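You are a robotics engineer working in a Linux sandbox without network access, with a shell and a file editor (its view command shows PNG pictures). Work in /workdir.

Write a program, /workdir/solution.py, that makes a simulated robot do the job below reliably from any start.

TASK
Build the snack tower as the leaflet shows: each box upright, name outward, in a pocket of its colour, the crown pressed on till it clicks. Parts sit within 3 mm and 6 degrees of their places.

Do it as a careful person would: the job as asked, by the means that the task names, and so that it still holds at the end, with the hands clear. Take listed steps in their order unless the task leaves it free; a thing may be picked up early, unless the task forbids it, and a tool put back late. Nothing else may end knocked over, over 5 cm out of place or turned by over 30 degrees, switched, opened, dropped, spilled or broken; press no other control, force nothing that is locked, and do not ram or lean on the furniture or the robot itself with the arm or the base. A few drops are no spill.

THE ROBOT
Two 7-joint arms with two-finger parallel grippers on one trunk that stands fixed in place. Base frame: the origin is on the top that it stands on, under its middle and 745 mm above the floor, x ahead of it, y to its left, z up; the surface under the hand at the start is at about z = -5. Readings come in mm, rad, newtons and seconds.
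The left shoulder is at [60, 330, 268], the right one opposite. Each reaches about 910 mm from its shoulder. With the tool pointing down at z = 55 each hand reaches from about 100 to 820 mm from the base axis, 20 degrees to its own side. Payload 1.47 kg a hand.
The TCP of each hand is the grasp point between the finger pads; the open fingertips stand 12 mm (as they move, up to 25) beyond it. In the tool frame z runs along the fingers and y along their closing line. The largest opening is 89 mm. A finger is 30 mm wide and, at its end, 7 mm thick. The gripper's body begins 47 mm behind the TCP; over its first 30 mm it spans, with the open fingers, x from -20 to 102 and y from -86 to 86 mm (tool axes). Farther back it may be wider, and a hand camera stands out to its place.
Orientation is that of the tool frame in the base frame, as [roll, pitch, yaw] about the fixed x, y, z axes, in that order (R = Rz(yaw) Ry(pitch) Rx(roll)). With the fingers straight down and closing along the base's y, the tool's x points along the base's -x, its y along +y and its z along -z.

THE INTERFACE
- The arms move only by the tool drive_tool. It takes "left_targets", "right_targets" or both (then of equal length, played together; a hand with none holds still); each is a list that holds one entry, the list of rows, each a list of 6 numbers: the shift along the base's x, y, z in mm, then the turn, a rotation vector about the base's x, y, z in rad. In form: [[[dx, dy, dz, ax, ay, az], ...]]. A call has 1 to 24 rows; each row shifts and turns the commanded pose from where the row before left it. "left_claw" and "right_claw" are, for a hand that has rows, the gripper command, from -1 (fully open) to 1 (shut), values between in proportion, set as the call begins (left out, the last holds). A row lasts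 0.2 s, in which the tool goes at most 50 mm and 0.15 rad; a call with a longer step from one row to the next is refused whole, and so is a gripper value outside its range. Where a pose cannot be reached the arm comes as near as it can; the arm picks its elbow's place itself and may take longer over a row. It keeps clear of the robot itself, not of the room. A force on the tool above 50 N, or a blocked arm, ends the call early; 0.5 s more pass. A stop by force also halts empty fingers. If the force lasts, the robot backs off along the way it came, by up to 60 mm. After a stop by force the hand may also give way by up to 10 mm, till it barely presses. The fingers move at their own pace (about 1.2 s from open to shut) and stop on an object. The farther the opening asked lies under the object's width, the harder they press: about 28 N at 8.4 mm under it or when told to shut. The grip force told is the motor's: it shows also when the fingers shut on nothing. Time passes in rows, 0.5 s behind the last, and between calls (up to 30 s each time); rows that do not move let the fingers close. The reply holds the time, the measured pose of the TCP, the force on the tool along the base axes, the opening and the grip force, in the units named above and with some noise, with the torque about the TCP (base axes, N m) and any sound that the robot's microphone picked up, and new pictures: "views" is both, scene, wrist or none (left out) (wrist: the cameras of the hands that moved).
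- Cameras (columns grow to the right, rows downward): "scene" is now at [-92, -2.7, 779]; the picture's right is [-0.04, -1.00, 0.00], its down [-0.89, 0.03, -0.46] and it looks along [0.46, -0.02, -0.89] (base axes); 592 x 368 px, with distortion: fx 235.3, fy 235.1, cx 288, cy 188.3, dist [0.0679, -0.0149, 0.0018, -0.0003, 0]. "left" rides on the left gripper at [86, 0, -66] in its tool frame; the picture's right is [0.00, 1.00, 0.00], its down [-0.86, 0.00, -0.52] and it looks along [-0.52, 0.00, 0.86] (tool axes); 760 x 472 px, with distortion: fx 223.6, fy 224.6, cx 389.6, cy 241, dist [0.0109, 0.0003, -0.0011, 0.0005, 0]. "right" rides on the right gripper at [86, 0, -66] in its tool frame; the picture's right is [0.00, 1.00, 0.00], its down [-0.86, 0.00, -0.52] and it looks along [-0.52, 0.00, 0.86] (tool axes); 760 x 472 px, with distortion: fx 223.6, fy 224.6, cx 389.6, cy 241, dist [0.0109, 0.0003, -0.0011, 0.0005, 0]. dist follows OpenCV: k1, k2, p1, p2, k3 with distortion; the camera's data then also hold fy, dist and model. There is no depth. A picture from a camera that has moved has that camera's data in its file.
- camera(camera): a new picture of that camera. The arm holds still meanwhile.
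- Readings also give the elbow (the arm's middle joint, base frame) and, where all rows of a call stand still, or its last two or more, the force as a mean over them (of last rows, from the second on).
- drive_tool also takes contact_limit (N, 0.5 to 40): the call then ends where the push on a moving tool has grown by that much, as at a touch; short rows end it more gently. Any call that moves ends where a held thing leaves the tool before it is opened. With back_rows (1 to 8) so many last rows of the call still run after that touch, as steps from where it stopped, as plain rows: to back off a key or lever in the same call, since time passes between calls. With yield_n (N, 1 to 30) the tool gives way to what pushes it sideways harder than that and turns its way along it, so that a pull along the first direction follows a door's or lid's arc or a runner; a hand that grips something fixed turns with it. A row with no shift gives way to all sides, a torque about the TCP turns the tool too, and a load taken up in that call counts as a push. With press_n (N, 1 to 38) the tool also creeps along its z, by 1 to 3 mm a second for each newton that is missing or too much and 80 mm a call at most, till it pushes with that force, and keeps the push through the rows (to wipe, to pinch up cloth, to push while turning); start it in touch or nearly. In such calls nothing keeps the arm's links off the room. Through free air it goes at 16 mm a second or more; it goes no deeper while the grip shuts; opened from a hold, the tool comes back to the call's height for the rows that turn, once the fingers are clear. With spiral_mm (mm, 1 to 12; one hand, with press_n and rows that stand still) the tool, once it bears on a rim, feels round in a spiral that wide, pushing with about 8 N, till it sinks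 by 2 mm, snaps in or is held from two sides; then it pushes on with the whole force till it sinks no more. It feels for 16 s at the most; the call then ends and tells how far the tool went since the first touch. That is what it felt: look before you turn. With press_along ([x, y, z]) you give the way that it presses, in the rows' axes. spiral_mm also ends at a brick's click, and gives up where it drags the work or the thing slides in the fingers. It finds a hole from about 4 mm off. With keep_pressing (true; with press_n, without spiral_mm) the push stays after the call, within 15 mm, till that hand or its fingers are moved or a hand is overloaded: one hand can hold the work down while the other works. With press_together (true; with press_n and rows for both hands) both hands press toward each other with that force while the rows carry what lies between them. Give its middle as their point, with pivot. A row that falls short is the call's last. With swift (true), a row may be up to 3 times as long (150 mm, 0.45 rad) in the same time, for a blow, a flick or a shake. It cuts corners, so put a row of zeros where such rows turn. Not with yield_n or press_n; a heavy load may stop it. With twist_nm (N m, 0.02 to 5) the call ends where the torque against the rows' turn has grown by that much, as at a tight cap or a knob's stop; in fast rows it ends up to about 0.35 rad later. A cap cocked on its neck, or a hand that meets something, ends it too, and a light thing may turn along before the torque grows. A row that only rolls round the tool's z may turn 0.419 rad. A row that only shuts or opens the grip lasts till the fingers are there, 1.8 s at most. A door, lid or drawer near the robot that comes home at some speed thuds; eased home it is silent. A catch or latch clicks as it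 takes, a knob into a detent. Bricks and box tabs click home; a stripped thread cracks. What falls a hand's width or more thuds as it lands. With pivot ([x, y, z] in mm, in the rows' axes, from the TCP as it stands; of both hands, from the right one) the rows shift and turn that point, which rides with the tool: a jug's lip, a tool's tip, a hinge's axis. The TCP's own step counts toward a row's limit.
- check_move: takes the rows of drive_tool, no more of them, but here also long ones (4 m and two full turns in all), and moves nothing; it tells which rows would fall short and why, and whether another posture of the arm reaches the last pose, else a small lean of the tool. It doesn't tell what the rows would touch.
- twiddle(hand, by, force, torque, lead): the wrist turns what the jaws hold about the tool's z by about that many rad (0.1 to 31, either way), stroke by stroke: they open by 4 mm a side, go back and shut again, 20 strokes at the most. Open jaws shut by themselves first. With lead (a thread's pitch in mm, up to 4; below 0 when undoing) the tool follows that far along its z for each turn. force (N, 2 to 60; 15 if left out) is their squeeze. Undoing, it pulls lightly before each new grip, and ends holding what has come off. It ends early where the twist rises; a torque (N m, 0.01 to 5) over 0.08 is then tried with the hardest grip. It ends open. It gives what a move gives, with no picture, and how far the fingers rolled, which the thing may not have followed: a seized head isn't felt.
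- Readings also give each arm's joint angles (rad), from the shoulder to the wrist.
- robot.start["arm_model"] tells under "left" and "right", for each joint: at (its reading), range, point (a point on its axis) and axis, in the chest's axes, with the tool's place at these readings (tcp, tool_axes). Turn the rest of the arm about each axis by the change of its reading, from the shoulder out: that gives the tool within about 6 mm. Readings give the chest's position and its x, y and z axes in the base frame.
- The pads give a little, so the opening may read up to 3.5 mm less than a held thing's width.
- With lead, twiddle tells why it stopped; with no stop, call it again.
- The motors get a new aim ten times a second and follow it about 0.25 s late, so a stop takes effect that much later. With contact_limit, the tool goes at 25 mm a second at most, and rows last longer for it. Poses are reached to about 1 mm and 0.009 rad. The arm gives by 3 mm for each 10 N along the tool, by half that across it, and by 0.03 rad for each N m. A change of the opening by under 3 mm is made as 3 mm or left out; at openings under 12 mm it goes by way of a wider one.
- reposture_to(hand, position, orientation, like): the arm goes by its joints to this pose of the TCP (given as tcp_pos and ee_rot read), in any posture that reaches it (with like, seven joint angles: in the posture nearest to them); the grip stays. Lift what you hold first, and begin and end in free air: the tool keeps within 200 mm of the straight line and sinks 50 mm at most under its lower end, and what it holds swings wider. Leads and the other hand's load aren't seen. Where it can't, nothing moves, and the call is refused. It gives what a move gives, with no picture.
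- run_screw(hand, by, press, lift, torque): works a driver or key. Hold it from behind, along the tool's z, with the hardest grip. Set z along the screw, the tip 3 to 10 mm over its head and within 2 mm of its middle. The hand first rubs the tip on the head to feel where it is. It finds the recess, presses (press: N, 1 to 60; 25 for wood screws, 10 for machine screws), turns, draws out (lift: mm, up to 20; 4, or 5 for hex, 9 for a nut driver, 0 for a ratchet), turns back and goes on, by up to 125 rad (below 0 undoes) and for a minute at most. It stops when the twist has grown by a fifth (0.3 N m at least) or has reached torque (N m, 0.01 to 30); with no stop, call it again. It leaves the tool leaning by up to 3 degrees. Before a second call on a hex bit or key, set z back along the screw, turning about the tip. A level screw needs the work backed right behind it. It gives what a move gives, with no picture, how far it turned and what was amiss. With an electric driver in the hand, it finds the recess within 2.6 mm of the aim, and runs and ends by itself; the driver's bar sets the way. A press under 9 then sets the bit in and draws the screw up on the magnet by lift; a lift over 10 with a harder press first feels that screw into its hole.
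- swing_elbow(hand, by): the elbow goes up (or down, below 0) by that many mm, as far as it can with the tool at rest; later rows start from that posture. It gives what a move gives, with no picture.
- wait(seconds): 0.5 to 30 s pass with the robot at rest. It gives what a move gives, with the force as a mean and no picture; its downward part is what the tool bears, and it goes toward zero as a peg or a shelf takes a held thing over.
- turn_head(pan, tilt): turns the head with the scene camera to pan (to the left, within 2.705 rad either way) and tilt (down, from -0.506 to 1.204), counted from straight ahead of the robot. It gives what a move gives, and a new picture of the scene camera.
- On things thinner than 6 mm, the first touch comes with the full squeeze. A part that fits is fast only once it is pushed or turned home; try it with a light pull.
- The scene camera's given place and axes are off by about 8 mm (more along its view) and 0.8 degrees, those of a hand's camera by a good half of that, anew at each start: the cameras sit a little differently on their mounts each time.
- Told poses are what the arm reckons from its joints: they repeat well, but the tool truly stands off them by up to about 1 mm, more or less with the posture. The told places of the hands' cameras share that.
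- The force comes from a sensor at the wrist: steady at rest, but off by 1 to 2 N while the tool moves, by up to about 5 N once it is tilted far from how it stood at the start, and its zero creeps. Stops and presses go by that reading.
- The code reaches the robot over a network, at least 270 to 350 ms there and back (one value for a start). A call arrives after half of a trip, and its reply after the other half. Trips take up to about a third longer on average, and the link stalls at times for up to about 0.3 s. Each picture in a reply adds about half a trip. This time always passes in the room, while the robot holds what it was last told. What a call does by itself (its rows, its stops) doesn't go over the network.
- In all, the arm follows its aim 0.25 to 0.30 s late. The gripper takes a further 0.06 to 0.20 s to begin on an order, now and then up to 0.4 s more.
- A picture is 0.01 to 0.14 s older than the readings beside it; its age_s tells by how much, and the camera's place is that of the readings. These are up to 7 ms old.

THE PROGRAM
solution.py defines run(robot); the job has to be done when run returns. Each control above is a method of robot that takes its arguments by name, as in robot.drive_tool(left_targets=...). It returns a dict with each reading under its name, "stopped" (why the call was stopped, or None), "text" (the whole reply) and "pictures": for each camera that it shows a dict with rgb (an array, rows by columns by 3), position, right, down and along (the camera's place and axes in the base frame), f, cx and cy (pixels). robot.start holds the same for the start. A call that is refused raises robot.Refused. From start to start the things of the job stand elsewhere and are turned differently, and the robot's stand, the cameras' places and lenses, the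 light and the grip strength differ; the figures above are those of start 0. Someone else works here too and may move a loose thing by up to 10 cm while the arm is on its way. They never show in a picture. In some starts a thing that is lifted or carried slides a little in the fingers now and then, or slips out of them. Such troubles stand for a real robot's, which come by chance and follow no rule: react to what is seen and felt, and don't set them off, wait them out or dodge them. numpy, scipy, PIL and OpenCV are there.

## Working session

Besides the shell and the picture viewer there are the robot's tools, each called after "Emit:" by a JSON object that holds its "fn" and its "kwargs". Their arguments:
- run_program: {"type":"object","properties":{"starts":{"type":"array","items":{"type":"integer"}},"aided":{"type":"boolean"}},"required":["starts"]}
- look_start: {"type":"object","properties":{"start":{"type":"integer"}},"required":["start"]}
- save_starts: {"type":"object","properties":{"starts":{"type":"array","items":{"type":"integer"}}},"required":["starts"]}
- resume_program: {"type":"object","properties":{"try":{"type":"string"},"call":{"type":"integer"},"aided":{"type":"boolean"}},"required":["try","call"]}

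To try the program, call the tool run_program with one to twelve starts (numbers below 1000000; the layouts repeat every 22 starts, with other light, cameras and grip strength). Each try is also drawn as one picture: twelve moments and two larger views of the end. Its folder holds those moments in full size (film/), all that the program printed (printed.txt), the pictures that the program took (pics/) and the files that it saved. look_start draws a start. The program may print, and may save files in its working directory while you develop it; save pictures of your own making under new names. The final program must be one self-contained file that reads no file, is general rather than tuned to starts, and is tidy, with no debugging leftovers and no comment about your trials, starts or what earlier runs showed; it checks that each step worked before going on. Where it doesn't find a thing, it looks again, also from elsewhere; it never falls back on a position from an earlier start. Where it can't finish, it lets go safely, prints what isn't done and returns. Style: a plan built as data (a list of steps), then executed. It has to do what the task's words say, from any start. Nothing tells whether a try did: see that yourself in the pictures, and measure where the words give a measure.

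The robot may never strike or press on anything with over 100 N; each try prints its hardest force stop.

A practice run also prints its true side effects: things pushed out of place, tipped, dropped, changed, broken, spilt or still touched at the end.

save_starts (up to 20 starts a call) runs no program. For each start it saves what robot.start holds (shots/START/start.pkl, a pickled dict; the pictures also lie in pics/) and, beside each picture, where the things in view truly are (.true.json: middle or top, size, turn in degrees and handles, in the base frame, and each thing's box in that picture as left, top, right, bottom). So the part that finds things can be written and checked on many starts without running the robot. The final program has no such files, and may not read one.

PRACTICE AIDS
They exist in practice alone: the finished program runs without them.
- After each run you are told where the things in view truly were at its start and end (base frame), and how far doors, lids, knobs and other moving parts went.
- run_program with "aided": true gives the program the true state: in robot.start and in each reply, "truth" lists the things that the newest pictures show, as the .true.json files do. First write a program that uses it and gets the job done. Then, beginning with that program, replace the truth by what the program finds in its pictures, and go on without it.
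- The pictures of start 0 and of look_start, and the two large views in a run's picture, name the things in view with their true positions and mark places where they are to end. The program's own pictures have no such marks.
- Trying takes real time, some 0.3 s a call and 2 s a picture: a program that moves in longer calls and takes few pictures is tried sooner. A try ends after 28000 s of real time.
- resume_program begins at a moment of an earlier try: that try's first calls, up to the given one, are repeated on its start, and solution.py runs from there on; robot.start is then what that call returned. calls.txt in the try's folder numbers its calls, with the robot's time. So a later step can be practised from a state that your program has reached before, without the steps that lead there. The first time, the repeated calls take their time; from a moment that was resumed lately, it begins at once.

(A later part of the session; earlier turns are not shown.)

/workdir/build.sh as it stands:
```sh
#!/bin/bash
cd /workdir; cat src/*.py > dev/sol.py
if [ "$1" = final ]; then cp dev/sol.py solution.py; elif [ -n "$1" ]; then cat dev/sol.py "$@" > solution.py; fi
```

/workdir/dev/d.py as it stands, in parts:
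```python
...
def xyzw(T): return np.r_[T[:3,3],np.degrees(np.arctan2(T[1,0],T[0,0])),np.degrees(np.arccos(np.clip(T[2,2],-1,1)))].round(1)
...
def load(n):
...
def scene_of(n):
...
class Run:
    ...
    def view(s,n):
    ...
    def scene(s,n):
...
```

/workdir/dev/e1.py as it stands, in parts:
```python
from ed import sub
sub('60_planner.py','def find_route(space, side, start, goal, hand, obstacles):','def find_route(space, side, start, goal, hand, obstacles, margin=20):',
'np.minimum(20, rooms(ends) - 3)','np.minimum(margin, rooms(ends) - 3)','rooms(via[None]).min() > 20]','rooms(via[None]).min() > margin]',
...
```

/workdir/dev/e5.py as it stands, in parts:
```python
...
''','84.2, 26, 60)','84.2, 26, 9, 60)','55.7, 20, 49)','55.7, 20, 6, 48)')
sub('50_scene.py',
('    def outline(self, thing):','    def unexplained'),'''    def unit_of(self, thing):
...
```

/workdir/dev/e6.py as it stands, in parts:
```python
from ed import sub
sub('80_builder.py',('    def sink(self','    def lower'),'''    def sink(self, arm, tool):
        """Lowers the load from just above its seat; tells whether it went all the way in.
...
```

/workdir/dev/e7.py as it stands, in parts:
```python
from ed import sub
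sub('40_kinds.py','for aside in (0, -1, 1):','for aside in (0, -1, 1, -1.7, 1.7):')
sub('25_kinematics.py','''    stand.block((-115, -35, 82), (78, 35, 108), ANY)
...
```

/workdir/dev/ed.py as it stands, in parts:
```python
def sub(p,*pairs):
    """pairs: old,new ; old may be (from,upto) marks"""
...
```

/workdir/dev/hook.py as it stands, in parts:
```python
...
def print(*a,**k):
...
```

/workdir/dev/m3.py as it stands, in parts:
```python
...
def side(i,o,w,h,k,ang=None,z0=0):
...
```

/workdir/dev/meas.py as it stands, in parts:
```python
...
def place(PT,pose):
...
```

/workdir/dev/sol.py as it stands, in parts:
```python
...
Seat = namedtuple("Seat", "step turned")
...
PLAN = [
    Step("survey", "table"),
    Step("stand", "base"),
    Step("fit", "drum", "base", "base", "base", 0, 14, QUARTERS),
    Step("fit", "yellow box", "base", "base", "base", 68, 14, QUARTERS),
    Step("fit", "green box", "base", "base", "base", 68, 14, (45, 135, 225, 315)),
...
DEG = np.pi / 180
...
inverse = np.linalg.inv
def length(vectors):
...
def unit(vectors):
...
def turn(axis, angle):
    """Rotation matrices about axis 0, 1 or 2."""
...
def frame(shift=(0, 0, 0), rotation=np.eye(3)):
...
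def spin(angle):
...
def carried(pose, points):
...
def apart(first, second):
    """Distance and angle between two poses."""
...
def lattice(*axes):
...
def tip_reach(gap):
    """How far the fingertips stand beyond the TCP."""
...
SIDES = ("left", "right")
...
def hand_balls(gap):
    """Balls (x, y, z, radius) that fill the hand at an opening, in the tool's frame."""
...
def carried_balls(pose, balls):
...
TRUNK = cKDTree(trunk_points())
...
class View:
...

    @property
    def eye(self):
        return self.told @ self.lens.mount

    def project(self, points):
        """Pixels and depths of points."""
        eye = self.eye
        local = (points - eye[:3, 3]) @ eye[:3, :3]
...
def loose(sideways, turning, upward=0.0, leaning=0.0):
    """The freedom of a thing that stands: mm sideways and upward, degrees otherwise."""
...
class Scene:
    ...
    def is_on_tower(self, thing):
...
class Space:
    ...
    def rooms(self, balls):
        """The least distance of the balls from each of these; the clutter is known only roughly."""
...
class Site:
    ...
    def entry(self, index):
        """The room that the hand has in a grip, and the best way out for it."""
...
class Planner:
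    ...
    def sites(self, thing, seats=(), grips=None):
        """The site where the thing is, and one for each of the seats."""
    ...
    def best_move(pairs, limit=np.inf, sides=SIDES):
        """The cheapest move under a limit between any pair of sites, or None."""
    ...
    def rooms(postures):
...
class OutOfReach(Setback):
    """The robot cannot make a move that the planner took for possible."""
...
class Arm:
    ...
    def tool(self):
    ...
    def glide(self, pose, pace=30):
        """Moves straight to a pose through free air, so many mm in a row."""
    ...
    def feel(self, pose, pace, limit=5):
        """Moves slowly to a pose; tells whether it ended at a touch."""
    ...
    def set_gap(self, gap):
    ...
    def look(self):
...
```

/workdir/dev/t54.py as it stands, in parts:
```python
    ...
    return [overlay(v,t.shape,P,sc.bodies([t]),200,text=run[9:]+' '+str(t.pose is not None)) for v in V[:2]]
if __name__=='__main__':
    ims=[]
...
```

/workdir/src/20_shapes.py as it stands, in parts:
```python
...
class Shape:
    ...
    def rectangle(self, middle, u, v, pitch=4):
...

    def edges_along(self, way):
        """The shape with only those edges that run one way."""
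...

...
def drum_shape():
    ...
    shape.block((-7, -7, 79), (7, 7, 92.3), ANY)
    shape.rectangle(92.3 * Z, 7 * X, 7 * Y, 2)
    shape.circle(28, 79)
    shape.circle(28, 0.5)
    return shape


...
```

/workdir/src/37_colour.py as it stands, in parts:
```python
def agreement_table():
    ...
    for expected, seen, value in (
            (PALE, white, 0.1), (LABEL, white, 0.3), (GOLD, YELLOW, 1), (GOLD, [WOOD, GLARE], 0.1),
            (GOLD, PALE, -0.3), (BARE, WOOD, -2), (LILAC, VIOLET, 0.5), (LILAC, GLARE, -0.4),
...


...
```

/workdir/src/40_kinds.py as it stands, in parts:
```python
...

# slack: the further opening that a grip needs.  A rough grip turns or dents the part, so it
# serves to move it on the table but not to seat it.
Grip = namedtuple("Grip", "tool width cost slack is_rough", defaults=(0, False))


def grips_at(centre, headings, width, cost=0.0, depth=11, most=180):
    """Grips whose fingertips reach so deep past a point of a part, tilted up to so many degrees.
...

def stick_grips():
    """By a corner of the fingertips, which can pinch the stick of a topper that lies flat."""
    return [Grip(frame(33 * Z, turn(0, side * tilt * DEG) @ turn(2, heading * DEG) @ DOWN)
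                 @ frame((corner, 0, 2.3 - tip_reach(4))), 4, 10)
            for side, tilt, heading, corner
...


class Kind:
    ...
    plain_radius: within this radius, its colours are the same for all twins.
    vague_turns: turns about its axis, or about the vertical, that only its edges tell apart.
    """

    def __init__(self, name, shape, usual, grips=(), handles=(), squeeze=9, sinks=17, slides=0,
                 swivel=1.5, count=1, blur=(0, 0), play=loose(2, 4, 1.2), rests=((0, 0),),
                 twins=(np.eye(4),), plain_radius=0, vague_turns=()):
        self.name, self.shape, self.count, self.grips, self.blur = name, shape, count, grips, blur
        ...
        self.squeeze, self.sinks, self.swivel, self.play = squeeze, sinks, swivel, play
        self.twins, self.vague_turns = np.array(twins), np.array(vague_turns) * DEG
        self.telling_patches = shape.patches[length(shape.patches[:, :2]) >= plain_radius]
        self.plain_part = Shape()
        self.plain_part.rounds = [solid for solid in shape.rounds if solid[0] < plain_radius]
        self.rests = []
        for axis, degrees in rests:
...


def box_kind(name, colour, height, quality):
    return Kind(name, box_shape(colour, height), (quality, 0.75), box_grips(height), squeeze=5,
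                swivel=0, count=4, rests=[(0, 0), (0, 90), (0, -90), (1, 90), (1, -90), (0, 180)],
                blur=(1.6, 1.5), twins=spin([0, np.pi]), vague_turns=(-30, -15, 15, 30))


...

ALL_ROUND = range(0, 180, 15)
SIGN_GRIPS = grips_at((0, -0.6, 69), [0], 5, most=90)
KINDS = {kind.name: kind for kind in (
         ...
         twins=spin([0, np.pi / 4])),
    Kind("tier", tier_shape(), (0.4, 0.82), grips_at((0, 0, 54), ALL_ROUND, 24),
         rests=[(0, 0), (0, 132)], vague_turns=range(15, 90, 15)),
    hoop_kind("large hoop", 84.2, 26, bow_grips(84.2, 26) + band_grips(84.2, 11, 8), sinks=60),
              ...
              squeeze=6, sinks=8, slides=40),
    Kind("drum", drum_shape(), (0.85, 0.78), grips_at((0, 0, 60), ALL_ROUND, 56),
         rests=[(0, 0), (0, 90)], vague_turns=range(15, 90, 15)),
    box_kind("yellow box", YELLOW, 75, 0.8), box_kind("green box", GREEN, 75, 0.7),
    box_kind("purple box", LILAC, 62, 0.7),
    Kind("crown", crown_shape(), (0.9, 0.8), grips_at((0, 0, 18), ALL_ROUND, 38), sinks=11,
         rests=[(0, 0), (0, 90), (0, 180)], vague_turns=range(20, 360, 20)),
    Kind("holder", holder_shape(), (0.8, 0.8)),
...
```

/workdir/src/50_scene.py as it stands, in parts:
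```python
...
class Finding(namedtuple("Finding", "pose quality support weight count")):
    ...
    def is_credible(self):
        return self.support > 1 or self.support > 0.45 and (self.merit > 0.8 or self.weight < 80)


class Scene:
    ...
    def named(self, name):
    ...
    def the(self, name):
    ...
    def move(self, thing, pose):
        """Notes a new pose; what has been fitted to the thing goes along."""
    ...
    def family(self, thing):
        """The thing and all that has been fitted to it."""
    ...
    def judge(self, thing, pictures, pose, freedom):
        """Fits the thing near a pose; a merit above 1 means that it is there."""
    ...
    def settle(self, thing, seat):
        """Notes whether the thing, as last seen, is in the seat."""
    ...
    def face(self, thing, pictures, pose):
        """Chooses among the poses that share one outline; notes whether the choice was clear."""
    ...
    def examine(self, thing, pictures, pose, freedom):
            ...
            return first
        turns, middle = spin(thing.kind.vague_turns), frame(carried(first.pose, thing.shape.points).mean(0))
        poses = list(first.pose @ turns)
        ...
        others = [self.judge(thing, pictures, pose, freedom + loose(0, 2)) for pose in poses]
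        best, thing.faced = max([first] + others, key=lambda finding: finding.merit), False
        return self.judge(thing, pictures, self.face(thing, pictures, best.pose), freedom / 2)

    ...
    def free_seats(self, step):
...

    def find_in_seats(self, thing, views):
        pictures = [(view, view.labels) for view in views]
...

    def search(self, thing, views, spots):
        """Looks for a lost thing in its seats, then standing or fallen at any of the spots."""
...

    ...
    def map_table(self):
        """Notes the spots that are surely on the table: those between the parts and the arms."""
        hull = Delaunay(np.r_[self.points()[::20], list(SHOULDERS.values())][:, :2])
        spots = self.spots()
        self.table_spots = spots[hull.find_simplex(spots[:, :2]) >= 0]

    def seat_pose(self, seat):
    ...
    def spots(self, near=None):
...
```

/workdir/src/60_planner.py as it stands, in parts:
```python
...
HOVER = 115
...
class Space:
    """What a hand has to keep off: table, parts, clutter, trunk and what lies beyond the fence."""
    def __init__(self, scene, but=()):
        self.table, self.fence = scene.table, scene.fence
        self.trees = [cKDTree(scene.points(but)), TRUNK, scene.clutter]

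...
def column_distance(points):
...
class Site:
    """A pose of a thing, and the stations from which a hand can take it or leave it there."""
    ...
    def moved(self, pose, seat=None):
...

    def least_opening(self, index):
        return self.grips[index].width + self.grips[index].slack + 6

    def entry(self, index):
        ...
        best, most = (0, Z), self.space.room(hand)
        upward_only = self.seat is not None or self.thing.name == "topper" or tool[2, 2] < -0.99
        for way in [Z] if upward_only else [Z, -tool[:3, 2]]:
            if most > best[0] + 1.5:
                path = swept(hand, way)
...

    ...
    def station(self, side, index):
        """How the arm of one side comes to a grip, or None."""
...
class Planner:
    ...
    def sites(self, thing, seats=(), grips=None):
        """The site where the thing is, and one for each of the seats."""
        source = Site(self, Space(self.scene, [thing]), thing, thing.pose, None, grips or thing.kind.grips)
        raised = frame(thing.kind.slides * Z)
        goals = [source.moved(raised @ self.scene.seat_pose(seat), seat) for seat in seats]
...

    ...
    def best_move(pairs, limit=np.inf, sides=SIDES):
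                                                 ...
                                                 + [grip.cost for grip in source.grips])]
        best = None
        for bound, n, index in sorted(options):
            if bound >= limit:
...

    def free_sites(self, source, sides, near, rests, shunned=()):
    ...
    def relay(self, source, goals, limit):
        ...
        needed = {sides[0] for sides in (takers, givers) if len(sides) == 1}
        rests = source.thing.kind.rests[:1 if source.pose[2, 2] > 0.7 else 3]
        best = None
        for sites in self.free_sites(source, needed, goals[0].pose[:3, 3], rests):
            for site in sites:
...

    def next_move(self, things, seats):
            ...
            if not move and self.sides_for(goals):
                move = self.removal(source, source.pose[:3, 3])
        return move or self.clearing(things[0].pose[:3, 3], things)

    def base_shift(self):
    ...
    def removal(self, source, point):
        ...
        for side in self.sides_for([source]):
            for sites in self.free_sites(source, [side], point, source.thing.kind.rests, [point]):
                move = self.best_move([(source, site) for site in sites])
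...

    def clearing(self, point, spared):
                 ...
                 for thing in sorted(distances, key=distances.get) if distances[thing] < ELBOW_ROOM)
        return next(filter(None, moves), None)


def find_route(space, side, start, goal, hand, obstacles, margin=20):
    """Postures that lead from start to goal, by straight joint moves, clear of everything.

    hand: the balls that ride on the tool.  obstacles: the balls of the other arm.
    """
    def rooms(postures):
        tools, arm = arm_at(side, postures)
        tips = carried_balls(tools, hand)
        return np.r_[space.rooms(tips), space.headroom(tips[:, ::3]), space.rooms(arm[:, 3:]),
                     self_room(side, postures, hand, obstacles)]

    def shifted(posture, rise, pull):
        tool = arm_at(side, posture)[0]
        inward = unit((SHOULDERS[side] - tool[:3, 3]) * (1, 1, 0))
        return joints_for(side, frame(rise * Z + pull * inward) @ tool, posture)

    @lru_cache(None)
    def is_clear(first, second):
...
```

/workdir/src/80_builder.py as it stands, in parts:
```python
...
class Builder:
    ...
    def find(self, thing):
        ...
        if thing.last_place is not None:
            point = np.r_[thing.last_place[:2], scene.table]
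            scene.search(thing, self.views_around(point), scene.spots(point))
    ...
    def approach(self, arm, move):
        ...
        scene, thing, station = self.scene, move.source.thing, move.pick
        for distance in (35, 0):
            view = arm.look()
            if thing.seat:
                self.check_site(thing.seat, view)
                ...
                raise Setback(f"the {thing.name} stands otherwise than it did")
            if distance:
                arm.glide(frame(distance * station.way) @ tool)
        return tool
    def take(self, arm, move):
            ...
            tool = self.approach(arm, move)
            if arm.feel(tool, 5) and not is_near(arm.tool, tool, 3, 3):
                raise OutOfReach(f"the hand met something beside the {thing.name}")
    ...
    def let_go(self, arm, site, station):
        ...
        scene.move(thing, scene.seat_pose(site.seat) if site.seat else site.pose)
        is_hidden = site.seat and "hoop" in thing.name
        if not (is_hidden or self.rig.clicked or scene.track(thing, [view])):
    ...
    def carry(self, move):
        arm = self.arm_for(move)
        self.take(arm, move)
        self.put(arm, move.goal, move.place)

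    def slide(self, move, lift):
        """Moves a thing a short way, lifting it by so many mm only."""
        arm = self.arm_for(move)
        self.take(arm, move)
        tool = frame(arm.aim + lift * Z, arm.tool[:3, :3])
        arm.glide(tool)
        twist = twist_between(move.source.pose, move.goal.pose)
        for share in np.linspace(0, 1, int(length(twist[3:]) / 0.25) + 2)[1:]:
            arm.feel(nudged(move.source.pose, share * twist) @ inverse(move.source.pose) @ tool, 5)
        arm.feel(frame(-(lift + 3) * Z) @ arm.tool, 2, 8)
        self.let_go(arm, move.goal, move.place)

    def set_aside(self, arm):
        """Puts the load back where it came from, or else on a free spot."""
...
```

```bash
cd /workdir/dev; cat p1.py; cat ../src/25_kinematics.py | sed -n 1,116p; sed -n 252,281p ../src/20_shapes.py
```

```text
from d import *
def desc(m):
    ln=lambda s:round(np.degrees(np.arccos(-s.tool[2,2].clip(-1,1))));i=[g is m.grip for g in m.source.grips].index(True)
    return '%s %s%s c%.0f w%d g%d lean %d/%d room %.0f/%.0f'%(m.source.thing.name[:7],m.side[0],'' if m.goal.seat else ' RELAY',m.cost,m.grip.width,m.grip.cost,ln(m.pick),ln(m.place),m.source.entry(i)[0],m.goal.entry(i)[0])
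_fr=find_route;TT=[]
def find_route(*a):
    t=time.time();r=_fr(*a);TT.append(time.time()-t);return r
for n in map(int,sys.argv[1:]):
    sc=scene_of(n);pl=Planner(sc);t0=time.time();o=[];b=sc.the('base');sides='';q=dict.fromkeys(SIDES,PARKED);vias=0
    m=pl.base_shift()
    if m:o.append('SHIFT %d'%apart(b.pose,m.goal.pose)[0]);sc.move(b,m.goal.pose)
    sc.move(b,pl.base_front())
    for st in PLAN:
        if st.action!='fit':continue
        for it in range(10):
            th=[t for t in sc.named(st.part) if t.parent is None]
            if not th:break
            seats=sc.free_seats(st)
            m=pl.next_move(th,seats)
            if m is None:
                o.append('FAIL %s %s'%(st.part,th[0].pose[:2,3].round()));t=th[0];sc.move(t,sc.seat_pose(seats[0]));t.parent=sc.the(st.on);t.seat=seats[0];continue
            t=m.source.thing;sides+=m.side[0]
            hand=hand_balls(round(m.pick.opening))
            r1=find_route(Space(sc),m.side,q[m.side],m.pick.joints,hand,IDLE_BALLS[m.side])
            r2=find_route(Space(sc,[t]),m.side,m.pick.joints,m.place.joints,np.r_[hand,carried_balls(inverse(m.grip.tool),t.shape.beads)],IDLE_BALLS[m.side]);q=dict.fromkeys(SIDES,PARKED);q[m.side]=m.place.joints
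            if r1 is None or r2 is None:o.append('NOROUTE %s %d %s %s %s'%(desc(m),r1 is None,m.pick.joints,m.place.joints,xyzw(t.pose)))
            else: vias+=len(r1)+len(r2)-2
            if m.cost>14 or not m.goal.seat:o.append(desc(m))
            sc.move(t,m.goal.pose)
            if m.goal.seat:t.parent=sc.the(st.on);t.seat=m.goal.seat
    print(n,'%d/%.1f/%d'%(time.time()-t0,max(TT[-36:]),vias),sides,vias,' | '.join(o),flush=True)

# ---------------------------------------------------------------- the robot's build

SIDES = ("left", "right")
SHOULDERS = {"left": np.array([60.0, 330, 268]), "right": np.array([60.0, -330, 268])}
SIGNS = {"left": np.array([-1, 1, -1, 1, -1, 1, -1]), "right": np.ones(7)}
UPPER_ARM, FOREARM, WRIST = np.array([[52.5, 0, 293], [-77.5, 0, 342.5], [-76, 0, 246.8]])
JOINT_RANGE = np.array([[-2.9, -1.95, -2.9, 0.55, -2.9, -1.55, -2.9],
                        [2.9, 2.0, 2.9, 3.08, 2.9, 3.0, 2.9]])
DOWN = turn(1, np.pi)


def arm_at(side, joints):
    """The tool's pose and the balls (x, y, z, radius) that fill the arm, for joint angles."""
    q = np.moveaxis(joints * SIGNS[side], -1, 0)
    shoulder = frame(SHOULDERS[side], turn(2, q[0]) @ turn(1, q[1]))
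    upper = shoulder @ spin(q[2])
    fore = upper @ frame(UPPER_ARM, turn(1, q[3]))
    wrist = fore @ frame(FOREARM, turn(2, q[4]) @ turn(1, q[5]))
    centres = np.concatenate([
        carried(shoulder, [(0, 65 * SIGNS[side][0], 0), (0, 35 * SIGNS[side][0], 75)]),
        carried(upper, [(0, 0, 150), (20, 0, 225), UPPER_ARM]),
        carried(fore, [(-65, 0, 60), (-77, 0, 130), (-77, 0, 200), (-77, 0, 270), FOREARM]),
        carried(wrist, [(-76, 0, 0), (-76, 0, 55)])], -2)
    radii = np.broadcast_to([75, 70, 65, 70, 75, 65, 55, 58, 58, 62, 48, 42], centres.shape[:-1])
    return wrist @ frame(WRIST, turn(2, q[6] - np.pi)), np.append(centres, radii[..., None], -1)


def postures_for(side, tool, q7):
    """The joint angles that give a tool pose, for each angle of the last joint that allows it."""
    wrist = tool[:3, :3] @ turn(2, np.pi - q7)
    span = tool[:3, 3] - wrist @ WRIST - SHOULDERS[side]
    a, b = length(UPPER_ARM), length(FOREARM)
    bend = np.arctan2(UPPER_ARM[0], UPPER_ARM[2]) - np.arctan2(FOREARM[0], FOREARM[2])
    with np.errstate(invalid="ignore", divide="ignore"):
        q4 = np.arccos((length(span) ** 2 - a * a - b * b) / (2 * a * b)) + bend
        in_fore, in_wrist = turn(1, -q4) @ UPPER_ARM + FOREARM, np.einsum("nji,nj->ni", wrist, span)
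        q5 = np.arcsin(-in_wrist[:, 1] / in_fore[:, 0])
        q6 = (np.arctan2(in_fore[:, 0] * np.cos(q5), in_fore[:, 2])
              - np.arctan2(in_wrist[:, 0], in_wrist[:, 2]) + np.pi) % (2 * np.pi) - np.pi
        upper = wrist @ turn(1, -q6) @ turn(2, -q5) @ turn(1, -q4)
        q = np.concatenate([np.c_[np.arctan2(sign * upper[:, 1, 2], sign * upper[:, 0, 2]),
                                  sign * np.arccos(upper[:, 2, 2]),
                                  np.arctan2(sign * upper[:, 2, 1], -sign * upper[:, 2, 0]),
                                  q4, q5, q6, q7] for sign in (1, -1)])
        return q[((q > JOINT_RANGE[0]) & (q < JOINT_RANGE[1])).all(1)] * SIGNS[side]


def strain(postures):
    """How awkward postures are: elbow or wrist turned aside, joints near their ends."""
    slack = np.minimum(postures - JOINT_RANGE[0], JOINT_RANGE[1] - postures).min(-1)
    return postures[..., 2] ** 2 + 2 * postures[..., 4] ** 2 + 20 * (0.25 - slack).clip(0)


def joints_for(side, tool, near=None):
    """Joint angles for a tool pose: elbow up, or nearest to those given; None if out of reach."""
    best, spans = (np.zeros(7), (2.89, 0.03)) if near is None else (near, (0.7, 0.01))
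    for span in spans:
        q = postures_for(side, tool, best[6] * SIGNS[side][6] + np.linspace(-span, span, 161))
        if not len(q):
            return None
        best = q[np.argmin(strain(q) if near is None else length(q - near))]
    return best


@lru_cache(maxsize=None)
def hand_balls(gap):
    """Balls (x, y, z, radius) that fill the hand at an opening, in the tool's frame."""
    tip, half = tip_reach(gap), gap / 2
    joint = np.array([0, half + 12, tip - 47])
    knuckle = np.array([0, np.interp(gap, (0, 45, 89), (44, 65, 79)),
                        np.interp(gap, (0, 45, 89), (-43, -51, -68))])
    jaw = [(lattice((-11.5, -4, 4, 11.5), [half + 3.5], [tip - 3.5]), 3.7),
           (lattice((-9, 0, 9), [half + 6.5], tip - np.array([15, 24, 33, 42])), 6.7),
           (joint + np.linspace(0, 1, 5)[:, None] * (knuckle - joint), 9.5)]
    parts = jaw + [(centres * (1, -1, 1), radius) for centres, radius in jaw] + [
        (lattice((-12, 10), (-41, -20, 0, 20, 41), [-59]), 13),
        (lattice([0], (-24, 0, 24), (-82, -110)), 31), (lattice([0], (-14, 14), (-138, -165)), 40),
        (np.array([(-40, 0, -90), (-40, 0, -108)]), 21), (np.array([(88, 0, -80)]), 24),
        (np.array([(60, 0, -102)]), 12)]
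    return np.concatenate([np.c_[centres, np.full(len(centres), radius)] for centres, radius in parts])


def carried_balls(pose, balls):
    centres = carried(pose, balls[:, :3])
    return np.append(centres, np.broadcast_to(balls[:, 3:], centres.shape[:-1] + (1,)), -1)


def robot_balls(side, joints):
    """Balls that fill an arm and its open hand."""
    tool, balls = arm_at(side, joints)
    return np.r_[balls, carried_balls(tool, lattice((-20, 60), (-45, 45), (-90, -15), [50]))]


def gap_between(balls, others):
    balls = balls.reshape(-1, 1, 4)
    return (length(balls[..., :3] - others[:, :3]) - balls[..., 3] - others[:, 3]).min()


def trunk_points():
    """Points on the parts of the robot that never move: the arms' columns and the head's stand."""
    column, stand = Shape(pitch=6), Shape(pitch=6)
    column.lathe([(64, 0), (66, 50), (66, 320)], ANY)
    stand.lathe([(52, 0), (52, 90)], ANY)
    stand.block((-113, -33, 84), (75, 33, 105), ANY)
    stand.block((-38, -14, 105), (22, 14, 800), ANY)
    points = stand.patches[:, :3] - 0.17 * np.maximum(stand.patches[:, 2:3] - 108, 0) * X
    return np.concatenate([points] + [column.patches[:, :3] + shoulder * (1, 1, 0)
                                      for shoulder in SHOULDERS.values()])


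TRUNK = cKDTree(trunk_points())
TRUNK_BALLS = np.r_[lattice([60], (-330, 330), np.arange(0, 290, 40), [52]),
                    lattice([0], [0], (20, 60), [48]), lattice((-80, -30, 10, 50), [0], [95], [32]),
                    [(10 - 0.17 * z, 0, z, 26) for z in range(130, 500, 35)]]

    for wide, high in ((24, 11), (19, 19), (11, 24)):
        shape.blocks.append((centre - (wide, 0.8, high), centre + (wide, 0.8, high)))
    return shape


def tip_reach(gap):
    """How far the fingertips stand beyond the TCP."""
    return np.interp(gap, (0, 15, 30, 45, 60, 75, 89), (25, 25.6, 25.3, 24, 21.6, 17.6, 12))


@lru_cache(maxsize=None)
def hand_shape(gap):
    shape, tip, half = Shape(), tip_reach(gap), gap / 2
    shape.blocks.append(((-30, -54, -160), (27, 54, -47)))
    for side in (-1, 1):
        for inner, outer, back, front in ((0, 7, 10, 0), (0, 13, 50, 10), (0, 30, 70, 44),
                                          (-8, 52, 95, 56)):
            y0, y1 = sorted((side * (half + inner), side * (half + outer)))
            shape.blocks.append(((-15, y0, tip - back), (15, y1, tip - front)))
    return shape


def fingertip_shape():
    """The inner outlines of the wide open fingers, as their own camera sees them."""
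    shape = Shape()
    for y in (-44.5, 44.5):
        shape.line((-14.5, y, -20), (-14.5, y, 8), 2)
        shape.line((-12, y, 11), (12, y, 11), 2)
    return shape
```

```bash
cd /workdir/dev && export OMP_NUM_THREADS=1 && python - <<'E'
from ed import sub
sub('50_scene.py',
('        turns, middle = spin(thing.kind.vague_turns)','        best, thing.faced = max('),
'''        poses = first.pose @ thing.kind.vague_turns
        if abs(first.pose[2, 2]) < 0.6:
            middle = frame(carried(first.pose, thing.shape.points).mean(0))
            poses = np.concatenate(middle @ thing.kind.vague_headings[:, None] @ inverse(middle) @ poses)
        others = [self.judge(thing, pictures, pose, freedom + loose(0, 2)) for pose in poses[1:]]
''',
'(self.merit > 0.8 or self.weight < 80)','(self.merit > 0.8 or self.weight < 160)',
('    def find_in_seats(self','    def search(self'),
'''    def open_seats(self, thing):
        """The seats on the tower, as far as it is built, in which a lost thing may be."""
        tower = [part.name for part in self.family(self.the("base")) if part.pose is not None]
        return [seat for step in PLAN if step.part == thing.name and step.on in tower
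                for seat in self.free_seats(step)]

    def doubtful_points(self):
        """The points that the lost things would take up in their seats."""
        return [carried(self.seat_pose(seat), thing.shape.points)
                for thing in self.things if thing.pose is None for seat in self.open_seats(thing)]

    def ground_under(self, point):
        """Where a thing would land that fell from a point."""
        points = self.points()
        heights = points[length((points - point)[:, :2]) < 30, 2]
        return np.r_[point[:2], min(point[2], heights.max(initial=self.table))]

    def find_in_seats(self, thing, views):
        pictures = [(view, view.labels) for view in views]
        for seat in self.open_seats(thing):
            finding = self.judge(thing, pictures, self.seat_pose(seat), loose(1.5, 3, 1.5, 0.7))
            if finding.merit > 1.1 and finding.weight > 60 and finding.quality > 0.3:
                self.move(thing, self.face(thing, pictures, finding.pose))
                return self.settle(thing, seat)

''',
'''        self.table_spots = spots[hull.find_simplex(spots[:, :2]) >= 0]''',
'''        around = spots[:, None, :2] + lattice((-45, 45), (-45, 45))
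        self.table_spots = spots[(hull.find_simplex(around) >= 0).all(1)]''',
'those between the parts and the arms.','those well between the parts and the arms.')
sub('60_planner.py','''        self.trees = [cKDTree(scene.points(but)), TRUNK, scene.clutter]''',
'''        self.trees = [cKDTree(np.vstack([scene.points(but), *scene.doubtful_points()])), TRUNK, scene.clutter]''')
sub('37_colour.py','''(PALE, white, 0.1), (LABEL, white, 0.3), (GOLD''','''(PALE, white, 0.1), (LABEL, white, 0.3), (LABEL, [WOOD, PINK, OTHER], 0.2), (GOLD''')
sub('20_shapes.py','''    shape.rectangle(92.3 * Z, 7 * X, 7 * Y, 2)
''','''    shape.rectangle(92.3 * Z, 7 * X, 7 * Y, 2)
    shape.rectangle(0 * Z, 7.3 * X, 7.3 * Y, 2)
''')
sub('40_kinds.py',
'''vague_turns: turns about its axis, or about the vertical, that only its edges tell apart.''',
'''vague_turns: turns about its axis that only its edges tell apart.
    vague_headings: such turns about the vertical, when it lies.''',
'plain_radius=0, vague_turns=()):','plain_radius=0, vague_turns=(0,), vague_headings=(0,)):',
'''        self.twins, self.vague_turns = np.array(twins), np.array(vague_turns) * DEG
''','''        self.vague_turns, self.vague_headings = spin(np.radians(vague_turns)), spin(np.radians(vague_headings))
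        self.twins = np.array(twins)
''',
'vague_turns=(-30, -15, 15, 30))','vague_turns=(0, -30, -15, 15, 30))',
'rests=[(0, 0), (0, 132)], vague_turns=range(15, 90, 15))','rests=[(0, 0), (0, 132)], vague_turns=range(0, 90, 15))',
'rests=[(0, 0), (0, 90)], vague_turns=range(15, 90, 15))','rests=[(0, 0), (0, 90)], vague_turns=range(0, 90, 15), vague_headings=(0, 180))',
'vague_turns=range(20, 360, 20))','vague_headings=range(0, 360, 20))',
'grips_at((0, 0, 18), ALL_ROUND, 38), sinks=11,','crown_grips(), sinks=11,',
'def stick_grips():','''def crown_grips():
    """Around its waist, or roughly and at any slant, as it is nearly a ball."""
    return grips_at((0, 0, 18), ALL_ROUND, 38) + [
        Grip(frame(15 * Z, turn(2, heading * DEG) @ turn(0, slant * DEG)) @ grip.tool, 30, 8, 12, True)
        for heading, slant in [(0, 90), *product(range(0, 360, 30), (30, 60))]
        for grip in grips_at((0, 0, 0), [0], 38, depth=8)]


def stick_grips():''',
'''ALL_ROUND = range(0, 180, 15)
SIGN''','SIGN',
'''is_rough", defaults=(0, False))
''','''is_rough", defaults=(0, False))
ALL_ROUND = range(0, 180, 15)
''')
sub('80_builder.py','point = np.r_[thing.last_place[:2], scene.table]','point = scene.ground_under(thing.last_place)',
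'is_hidden = site.seat and "hoop" in thing.name','is_hidden = site.seat and thing.kind.handles',
('        for distance in (35, 0):','            view = arm.look()\n            if thing.seat:'),'        for is_last in (False, True):\n',
'''            if distance:
                arm.glide(frame(distance * station.way) @ tool)''',
'''            if not is_last:
                heights = (carried(thing.pose, thing.shape.points) - tool[:3, 3]) @ station.way
                arm.glide(frame(np.clip(heights.max() + 30, 35, 60) * station.way) @ tool)''')
E
cat ed.py; cd .. && ./build.sh && cd dev && cat > mc.py <<'E'
# Monte Carlo of dropped parts: is there a way to the seat?
from d import *
rng=np.random.default_rng(int(sys.argv[1]));bad=[]
def attempt(sc,st,t):
    pl=Planner(sc);o='';keep=[(x,x.pose) for x in sc.things]
    for k in range(5):
        m=pl.next_move([t],sc.free_seats(st))
        if m is None:o+='X';break
        o+='S' if m.goal.seat else 'p' if m.grip.width==0 else 'r' if m.source.thing is t else 'c'
        if m.goal.seat:break
        sc.move(m.source.thing,m.goal.pose)
    for x,p in keep:x.pose=p
    return o
if __name__=='__main__':
 for n in map(int,sys.argv[2:]):
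    sc=scene_of(n);pl=Planner(sc);b=sc.the('base');m=pl.base_shift();o=[];t0=time.time()
    if m:sc.move(b,m.goal.pose)
    sc.move(b,pl.base_front())
    for si,st in enumerate(PLAN):
        if st.action!='fit':continue
        th=sc.named(st.part);rng.shuffle(th)
        for t in th:
            if t is th[-1] and 'hoop' not in t.name:
                src=t.pose[:3,3].copy();obs=cKDTree(np.r_[sc.points([t]),TRUNK.data[TRUNK.data[:,2]<60],sc.clutter.data][:,:2]);way=unit((b.pose[:3,3]-src)*(1,1,0))
                for k in range(300):
                    p=src+way*rng.uniform(30,200)+rng.normal(0,45,3);p[2]=sc.table
                    P=frame(p,turn(2,rng.uniform(0,7)))@t.kind.rests[rng.integers(1,min(3,len(t.kind.rests)))]
                    if t.name in('drum','crown','tier'):P=P@spin(rng.uniform(0,7))
                    if obs.query(carried(P,t.shape.points)[:,:2])[0].min()>3:break
                t.pose=P;r=attempt(sc,st,t);o.append(t.name[:6]+':'+r)
                if r[-1]!='S':bad.append((n,si,sc.things.index(t),[x.pose for x in sc.things],[x.seat and (PLAN.index(x.seat.step),x.seat.turned) for x in sc.things]));o[-1]+='(col%d tow%d)'%(column_distance(p),length(p-b.pose[:3,3]))
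            seat=sc.free_seats(st)[0];sc.move(t,sc.seat_pose(seat));t.parent=sc.the(st.on);t.seat=seat
    print(n,round(time.time()-t0),' '.join(o),flush=True);pickle.dump(bad,open(f'/tmp/bad{sys.argv[1]}.pkl','wb'))
E
(timeout 560 python mc.py 1 0 1 2 3 4 5 6 7 8 9 10 > /tmp/mca.txt 2>&1 & timeout 560 python mc.py 2 11 12 13 14 15 16 17 18 19 20 21 > /tmp/mcb.txt 2>&1; wait; cat /tmp/mca.txt /tmp/mcb.txt)
```

```text
def sub(p,*pairs):
    """pairs: old,new ; old may be (from,upto) marks"""
    p=p if p[0]=='/' else '/workdir/src/'+p;s=open(p).read()
    for a,b in zip(pairs[::2],pairs[1::2]):
        if isinstance(a,tuple):
            i=s.index(a[0]);j=s.index(a[1],i+1) if a[1] else len(s);s=s[:i]+b+s[j:]
        else:
            assert s.count(a)==1,(a,s.count(a));s=s.replace(a,b)
    open(p,'w').write(s)
0 116 drum:S yellow:rS green :rS tier:cX(col469 tow250) purple:rrS crown:rrrrr(col297 tow145) topper:X(col356 tow176)
1 101 drum:S yellow:S green :rrS tier:S purple:rS crown:rrrrr(col341 tow182) topper:X(col426 tow221)
2 83 drum:S yellow:rS green :rS tier:X(col454 tow163) purple:rS crown:rrrrr(col364 tow377) topper:X(col343 tow147)
3 69 drum:S yellow:rS green :rS tier:rS purple:rS crown:rS topper:X(col439 tow139)
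4 85 drum:ccccX(col397 tow169) yellow:rS green :rS tier:S purple:rS crown:S topper:X(col355 tow193)
5 76 drum:S yellow:S green :cccrS tier:X(col535 tow259) purple:rrS crown:S topper:X(col402 tow209)
11 101 drum:S yellow:crrrr(col259 tow228) green :rS tier:S purple:rS crown:S topper:X(col424 tow180)
12 36 drum:S yellow:rS green :rS tier:S purple:rS crown:S topper:X(col325 tow170)
13 56 drum:S yellow:rS green :rrS tier:X(col332 tow202) purple:rS crown:S topper:X(col522 tow149)
14 59 drum:S yellow:rS green :cX(col170 tow121) tier:X(col338 tow185) purple:rrS crown:rS topper:X(col407 tow173)
15 50 drum:S yellow:rS green :rrS tier:S purple:rS crown:S topper:X(col433 tow219)
16 64 drum:S yellow:rS green :rS tier:X(col420 tow222) purple:rrS crown:S topper:X(col451 tow224)
17 50 drum:S yellow:S green :S tier:S purple:X(col118 tow147) crown:rrrrr(col292 tow262) topper:X(col400 tow196)
18 118 drum:S yellow:rS green :rrS tier:S purple:rrS crown:X(col30 tow221) topper:X(col464 tow220)
```

```bash
cd /workdir/dev && export OMP_NUM_THREADS=1 && cat > mcb.py <<'E'
from d import *
sys.argv=['',0];from mc import attempt
BAD=pickle.load(open('/tmp/bad1.pkl','rb'))+pickle.load(open('/tmp/bad2.pkl','rb'))
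def case(c):
    n,si,k,P,S=c;sc=scene_of(n)
    for x,p,s in zip(sc.things,P,S):
        x.pose=p
        if s:x.seat=Seat(PLAN[s[0]],s[1]);x.parent=sc.the(x.seat.step.on)
    return sc,PLAN[si],sc.things[k]
def desc(m):
    if m is None:return 'None'
    ln=lambda s:round(np.degrees(np.arccos(-s.tool[2,2].clip(-1,1))));i=[g is m.grip for g in m.source.grips].index(True)
    return '%s %s%s c%.0f w%d g%d lean %d/%d room %.1f/%.1f'%(m.source.thing.name[:7],m.side[0],'' if m.goal.seat else ' RELAY',m.cost,m.grip.width,m.grip.cost,ln(m.pick),ln(m.place),m.source.entry(i)[0],m.goal.entry(i)[0])
E
cp /tmp/bad1.pkl /tmp/bad2.pkl . ; python - <<'E'
from mcb import *
c=[c for c in BAD if PLAN[c[1]].part=='crown'][0];sc,st,t=case(c);pl=Planner(sc)
for k in range(3):
    s,g=pl.sites(t,sc.free_seats(st));print('direct',desc(pl.best_move([(s,x) for x in g])))
    m=pl.next_move([t],sc.free_seats(st));print(desc(m),xyzw(t.pose),xyzw(m.goal.pose));sc.move(t,m.goal.pose)
for c in [c for c in BAD if PLAN[c[1]].part=='topper'][:2]:
  sc,st,t=case(c);pl=Planner(sc);s,g=pl.sites(t,sc.free_seats(st));g=g[0];print(t.pose,sc.table)
  for i,gr in enumerate(s.grips):
    if gr.width==4 and np.isfinite(s.least_costs[i]):
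        print(i,round(s.least_costs[i]),round(min(999,g.least_costs[i])),np.round(s.space.rooms(carried_balls(s.tools[i],hand_balls(10))),1),round(s.entry(i)[0],1),round(g.entry(i)[0],1),[(bool(s.station(x,i)),bool(g.station(x,i))) for x in SIDES])
E
```

```text
direct None
crown l RELAY c7 w38 g0 lean 0/0 room 7.5/7.5 [ 287.4 -138.3   25.7  -51.8  180. ] [ 140.  -154.    25.7    0.   180. ]
direct None
crown l RELAY c7 w38 g0 lean 0/0 room 7.5/7.5 [ 140.  -154.    25.7    0.   180. ] [ 284.  -190.    25.7    0.   180. ]
direct None
crown l RELAY c7 w38 g0 lean 0/0 room 7.5/7.5 [ 284.  -190.    25.7    0.   180. ] [ 140.  -154.    25.7    0.   180. ]
[[ -0.73  -0.    -0.68 416.37]
 [  0.68  -0.    -0.73 208.12]
 [  0.    -1.     0.    -3.11]
 [  0.     0.     0.     1.  ]] -4.520853681630572
46 6 3 [-34.6   inf   inf -74.  220.6] 0 0 [(False, False), (False, False)]
47 6 3 [ -39.2    inf    inf -134.   232.7] 0 0 [(False, False), (False, False)]
48 6 3 [-39.2   inf   inf -60.4 232.7] 0 0 [(False, False), (False, False)]
49 6 3 [-34.6   inf   inf  -0.5 220.6] 0 0 [(False, False), (False, False)]
50 5 4 [-19.8   inf   inf -27.3 218.6] 0 0 [(False, False), (False, False)]
51 5 4 [-35.4   inf   inf -81.7 232.7] 0 0 [(False, False), (False, False)]
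52 5 4 [-35.4   inf   inf -54.8 232.7] 0 0 [(False, False), (False, False)]
53 5 4 [-19.8   inf   inf  -0.4 218.6] 0 0 [(False, False), (False, False)]
54 2 7 [-12.6   inf   inf  -0.3 214.3] 0 0 [(False, False), (False, False)]
55 2 7 [-21.5   inf   inf -36.9 232.6] 0 0 [(False, False), (False, False)]
56 2 7 [ -0.7   inf   inf -36.9 203.8] 0 0 [(False, False), (False, False)]
57 2 7 [ 20.    inf   inf  -0.3 185.6] 0 0 [(False, False), (False, False)]
58 0 999 [ 30.5   inf   inf  -1.  174. ] 0 0 [(False, False), (False, False)]
59 0 999 [  9.5   inf   inf  -1.  195.1] 0 0 [(False, False), (False, False)]
60 0 999 [ 43.1   inf   inf  -1.  150.6] 0 0 [(False, False), (False, False)]
61 0 999 [ 33.2   inf  36.9  -1.  129.5] 0 0 [(False, False), (False, False)]
62 2 999 [ 28.    inf  25.8 -36.9 102. ] 0 0 [(False, False), (False, False)]
63 2 999 [ 38.9   inf  47.6  -0.3 120.2] 0 0 [(False, False), (False, False)]
64 2 999 [ 38.9   inf   6.7  -0.3 115. ] 0 0 [(False, False), (False, False)]
65 2 999 [ 28.    inf  -0.4 -36.9  96.7] 0 0 [(False, False), (False, False)]
[[   0.68    0.      0.73  423.44]
 [  -0.73    0.      0.68 -245.85]
 [   0.     -1.      0.     -5.17]
 [   0.      0.      0.      1.  ]] -6.585852666554639
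46 6 3 [-21.9   inf  24.1 -74.   42.4] 0 0 [(False, False), (False, False)]
47 6 3 [  -6.     inf    9.3 -134.    34.6] 0 0 [(False, False), (False, False)]
48 6 3 [-16.6   inf   9.3 -60.4  34.6] 0 0 [(False, False), (False, False)]
49 6 3 [-8.8  inf 24.1 -0.5 42.4] 0 0 [(False, False), (False, False)]
50 5 4 [-21.6   inf  37.8 -27.3  51.1] 0 0 [(False, False), (False, False)]
51 5 4 [-16.9   inf  23.1 -81.7  41.9] 0 0 [(False, False), (False, False)]
52 5 4 [-14.1   inf  23.1 -54.8  41.9] 0 0 [(False, False), (False, False)]
53 5 4 [ 5.3  inf 50.  -0.4 51.1] 0 0 [(False, False), (False, False)]
54 2 7 [-3.3  inf 45.3 -0.3 77.9] 0 0 [(False, False), (False, False)]
55 2 7 [ -1.9   inf  30.7 -36.9  66.1] 0 0 [(False, False), (False, False)]
56 2 7 [ 21.5   inf   inf -36.9  66.1] 0 0 [(False, False), (False, False)]
57 2 7 [41.1  inf  inf -0.3 77.9] 0 0 [(False, False), (False, False)]
58 0 999 [ 49.3   inf   inf  -1.  110.3] 0 0 [(False, False), (False, False)]
59 0 999 [49.3  inf  inf -1.  96.6] 0 0 [(False, False), (False, False)]
60 0 999 [ 20.7   inf   inf  -1.  114.6] 0 0 [(False, False), (False, False)]
61 0 999 [ -0.    inf   inf  -1.  130.9] 0 0 [(False, False), (False, False)]
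62 2 999 [-14.3   inf   inf -36.9 144.7] 0 0 [(False, False), (False, False)]
63 2 999 [  9.8   inf   inf  -0.3 132.9] 0 0 [(False, False), (False, False)]
64 2 999 [-22.2   inf   inf  -0.3 146.7] 0 0 [(False, False), (False, False)]
65 2 999 [-20.5   inf   inf -36.9 165. ] 0 0 [(False, False), (False, False)]
```

```bash
cd /workdir/dev && export OMP_NUM_THREADS=1 && python - <<'E'
from ed import sub
sub('40_kinds.py',
('# slack: the further','ALL_ROUND'),'''# slack: the further opening that a grip needs.  A rough grip turns or dents the part, so it
# serves to move it on the table but not to seat it.  dip: how far the fingertips feel on for
# the table before they close.
Grip = namedtuple("Grip", "tool width cost slack is_rough dip", defaults=(0, False, 0))
''',
('def crown_grips():','def stick_grips():'),'''def rough_grips(radius, height, slants, width, slack):
    """All round a part, with the line between the fingers slanted towards its axis."""
    return [Grip(spin(heading) @ frame((0, -radius, height), turn(0, slant)) @ grip.tool, width, 8, slack, True)
            for heading, slant in lattice(range(0, 360, 30), slants) * DEG
            for grip in grips_at((0, 0, 0), [0], width, depth=5)]


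''',
'frame((corner, 0, 2.3 - tip_reach(4))), 4, 10)','frame((corner, 0, 1 - tip_reach(4))), 4, 10, dip=2)',
'crown_grips(), sinks=11,\n','\n         grips_at((0, 0, 18), ALL_ROUND, 38) + rough_grips(0, 15, (0, 30, 60, 90), 30, 12), sinks=11,\n',
'grips_at((0, 0, 54), ALL_ROUND, 24),','\n         grips_at((0, 0, 54), ALL_ROUND, 24) + rough_grips(50, 9, [90], 18, 4),',
'grips_at((0, 0, 60), ALL_ROUND, 56),','\n         grips_at((0, 0, 60), ALL_ROUND, 56) + rough_grips(0, 22, [0], 56, 0),')
sub('60_planner.py',
'''        source = Site(self, Space(self.scene, [thing]), thing, thing.pose, None, grips or thing.kind.grips)
''','''        sunk = max(self.scene.table - carried(thing.pose, thing.shape.points)[:, 2].min(), 0)
        source = Site(self, Space(self.scene, [thing]), thing, frame(sunk * Z) @ thing.pose, None,
                      grips or thing.kind.grips)
''',
'''        return move or self.clearing(things[0].pose[:3, 3], things)
''','''        return move or self.clearing(things[0].pose[:3, 3], things) or self.shove(things[0])
''',
'''        return next(filter(None, moves), None)
''','''        return next(filter(None, moves), None)

    def shove(self, thing):
        """A move that pushes a thing out of a tight spot with shut fingers, or None."""
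        points, pairs = carried(thing.pose, thing.shape.points), []
        others = cKDTree(np.r_[self.scene.points([thing]), self.scene.clutter.data, TRUNK.data][:, :2])
        rooms, middle = others.query(points[:, :2])[0], points.mean(0)
        for heading in () if self.scene.is_on_tower(thing) else range(0, 360, 20):
            way, aside, _ = turn(2, heading * DEG).T
            new_rooms = others.query((points + 55 * way)[:, :2])[0]
            if new_rooms.min() > 5 and new_rooms.mean() > rooms.mean() + 8:
                rear = middle + (((points - middle) @ way).min() - 12) * way
                grips = [grip._replace(tool=inverse(thing.pose) @ grip.tool)
                         for shift in (0, -18, 18) for skew in (0, 45, 90, 135)
                         for grip in grips_at(rear + shift * aside - 6 * (skew != 90) * way,
                                              [heading + skew], 0, abs(shift) / 4, 0, 45)]
                source, _ = self.sites(thing, grips=grips)
                pairs.append((source, source.moved(frame(60 * way) @ source.pose)))
        return self.best_move(pairs)
''')
sub('80_builder.py',
'''            if arm.feel(tool, 5) and not is_near''','''            if arm.feel(frame(-grip.dip * Z) @ tool, 5) and not is_near''',
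'''        arm = self.arm_for(move)
        self.take(arm, move)
        self.put(arm, move.goal, move.place)
''','''        arm = self.arm_for(move)
        if move.grip.width:
            self.take(arm, move)
            self.put(arm, move.goal, move.place)
        else:
            self.shove(arm, move)

    def shove(self, arm, move):
        """Pushes a thing along the table with shut fingers."""
        arm.set_gap(0)
        with self.visit(arm, move.pick):
            if arm.feel(self.approach(arm, move), 5):
                raise OutOfReach(f"the hand met something beside the {move.source.thing.name}")
            arm.feel(move.place.tool, 5)
            arm.way_out = frame(HOVER * move.place.way) @ arm.tool
        self.find(move.source.thing)
''')
E
cd .. && ./build.sh && cd dev && cat > t64.py <<'E'
import sys;part=int(sys.argv[1]);names=sys.argv[2:]
from mcb import *
for i,c in list(enumerate(BAD))[part::2]:
    if names and PLAN[c[1]].part.split()[-1] not in names:continue
    sc,st,t=case(c);t0=time.time();print(i,c[0],t.name,attempt(sc,st,t),round(time.time()-t0),end=' | ',flush=True)
E
(timeout 560 python t64.py 0 > /tmp/mca.txt 2>&1 & timeout 560 python t64.py 1 > /tmp/mcb.txt 2>&1; wait; cat /tmp/mca.txt /tmp/mcb.txt)
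```

```text
0 0 tier cpppp 8 | 2 0 topper rrrrr 11 | 4 1 topper rrrrr 14 | 6 2 crown rS 19 | 8 3 topper rrrrr 18 | 10 4 topper rrrrr 10 | 12 5 topper rrrrr 16 | 14 11 topper rrrrr 12 | 16 13 tier ppS 4 | 18 14 green box cprrS 43 | 20 14 topper rrrrr 10 | 22 16 tier pcpcp 8 | 24 17 purple box X 2 | 26 17 topper rrrrr 10 | 28 18 topper rrrrr 20 | 1 0 crown rS 10 | 3 1 crown rS 18 | 5 2 tier ppX 3 | 7 2 topper rrrrr 11 | 9 4 drum ccccp 20 | 11 5 tier rS 3 | 13 11 yellow box crrrr 70 | 15 12 topper rrrrr 15 | 17 13 topper rrrrr 12 | 19 14 tier rS 3 | 21 15 topper rrrrr 13 | 23 16 topper rrrrr 11 | 25 17 crown rrS 26 | 27 18 crown X 2 | 
```

```bash
cd /workdir/dev && export OMP_NUM_THREADS=1 && python - <<'E'
from ed import sub
sub('60_planner.py',
('        upward_only = self.seat','            if most > best'),
'''        ways = [Z, -tool[:3, 2]]
        if self.seat and self.grips[index].dip:
            load[:, 2] += self.thing.kind.sinks + 6
        elif self.seat or self.thing.name == "topper" or tool[2, 2] < -0.99:
            ways = [Z]
        for way in ways:
''')
E
cd .. && ./build.sh && cd dev && (python t64.py 0 topper > /tmp/mca.txt & python - <<'E'
from mcb import *
for i in (0,5,22,9,13,24):
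    sc,st,t=case(BAD[i]);pl=Planner(sc);s,g=pl.sites(t,sc.free_seats(st))
    print(i,t.name,xyzw(t.pose),pl.sides_for([s]),pl.sides_for(g),[[len(list(pl.free_sites(s,sd,t.pose[:3,3],t.kind.rests[:k]))) for k in (1,3)] for sd in (['left'],['right'],SIDES)],len(sc.table_spots))
E
wait; cat /tmp/mca.txt)
```

```text
0 tier [ 482.4 -150.1   51.5   28.5  132. ] ['left', 'right'] ['left', 'right'] [[5, 5], [5, 5], [5, 5]] 1631
5 tier [ 496.7 -414.7   49.8 -141.9  132. ] ['right'] ['left', 'right'] [[5, 5], [5, 5], [5, 5]] 2259
22 tier [ 465.5 -256.6   52.2  -31.3  132. ] ['left', 'right'] ['left', 'right'] [[5, 5], [5, 5], [5, 5]] 1809
9 drum [ 410.  -265.2   23.1  -94.9   90. ] ['left', 'right'] ['left', 'right'] [[5, 5], [5, 5], [5, 5]] 2006
13 yellow box [290.1 253.4   6.4   5.1  90. ] [] ['left', 'right'] [[5, 5], [5, 5], [5, 5]] 1705
24 purple box [ 198.5 -274.6    3.2  -61.5   90. ] [] ['right'] [[5, 5], [5, 5], [5, 5]] 1846
2 0 topper rS 3 | 4 1 topper S 1 | 8 3 topper rS 6 | 10 4 topper S 1 | 12 5 topper rrrrr 15 | 14 11 topper rS 3 | 20 14 topper rS 3 | 26 17 topper S 1 | 28 18 topper rS 6 | 
```

```bash
cd /workdir/dev && export OMP_NUM_THREADS=1 && python - <<'E'
from ed import sub
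sub('20_shapes.py','''    def edges_along(self, way):''','''    def resting(self, rotation):
        """The pose, so turned, in which the shape rests on the origin."""
        points = self.points @ rotation.T
        return frame(-np.r_[points[:, :2].mean(0), points[:, 2].min()], rotation)

    def edges_along(self, way):''')
sub('40_kinds.py',('        self.rests = []','\n\ndef box_kind'),'''        self.rests = [shape.resting(turn(axis, degrees * DEG)) for axis, degrees in rests]
''')
sub('60_planner.py',
'''        rests = source.thing.kind.rests[:1 if source.pose[2, 2] > 0.7 else 3]
        best = None
        for sites in self.free_sites(source, needed, goals[0].pose[:3, 3], rests):''',
'''        best = None
        for sites in self.free_sites(source, needed, goals[0].pose[:3, 3], source.rests):''',
'''    def least_opening(self, index):''','''    @property
    def rests(self):
        """The ways in which to set the thing down: one that stands is not laid flat."""
        rests = self.thing.kind.rests
        return rests[:1] if self.pose[2, 2] > 0.7 else [*rests[:3], self.thing.shape.resting(self.pose[:3, :3])]

    def least_opening(self, index):''',
'self.free_sites(source, [side], point, source.thing.kind.rests, [point])','self.free_sites(source, [side], point, source.rests, [point])',
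'''                move = self.removal(source, source.pose[:3, 3])
''','''                point = source.pose[:3, 3]
                stands = next(self.free_sites(source, self.sides_for(goals), point, source.rests[:1]), [])
                move = self.relay(source, stands, np.inf) or self.removal(source, point)
''')
E
cd .. && ./build.sh && cd dev && (timeout 560 python t64.py 0 > /tmp/mca.txt 2>&1 & timeout 560 python t64.py 1 > /tmp/mcb.txt 2>&1; wait; cat /tmp/mca.txt /tmp/mcb.txt)
```

```text
0 0 tier rS 5 | 2 0 topper rS 6 | 4 1 topper S 2 | 6 2 crown rS 27 | 8 3 topper rS 11 | 10 4 topper S 2 | 12 5 topper rrrrr 57 | 14 11 topper rS 8 | 16 13 tier rS 11 | 18 14 green box cprrS 73 | 20 14 topper rS 6 | 22 16 tier rS 8 | 24 17 purple box X 3 | 26 17 topper S 3 | 28 18 topper rS 13 | 1 0 crown rS 14 | 3 1 crown rS 25 | 5 2 tier rS 2 | 7 2 topper rS 5 | 9 4 drum rS 7 | 11 5 tier rS 16 | 13 11 yellow box crrS 56 | 15 12 topper S 3 | 17 13 topper rS 7 | 19 14 tier rS 6 | 21 15 topper S 3 | 23 16 topper S 3 | 25 17 crown rrS 69 | 27 18 crown X 2 | 
```

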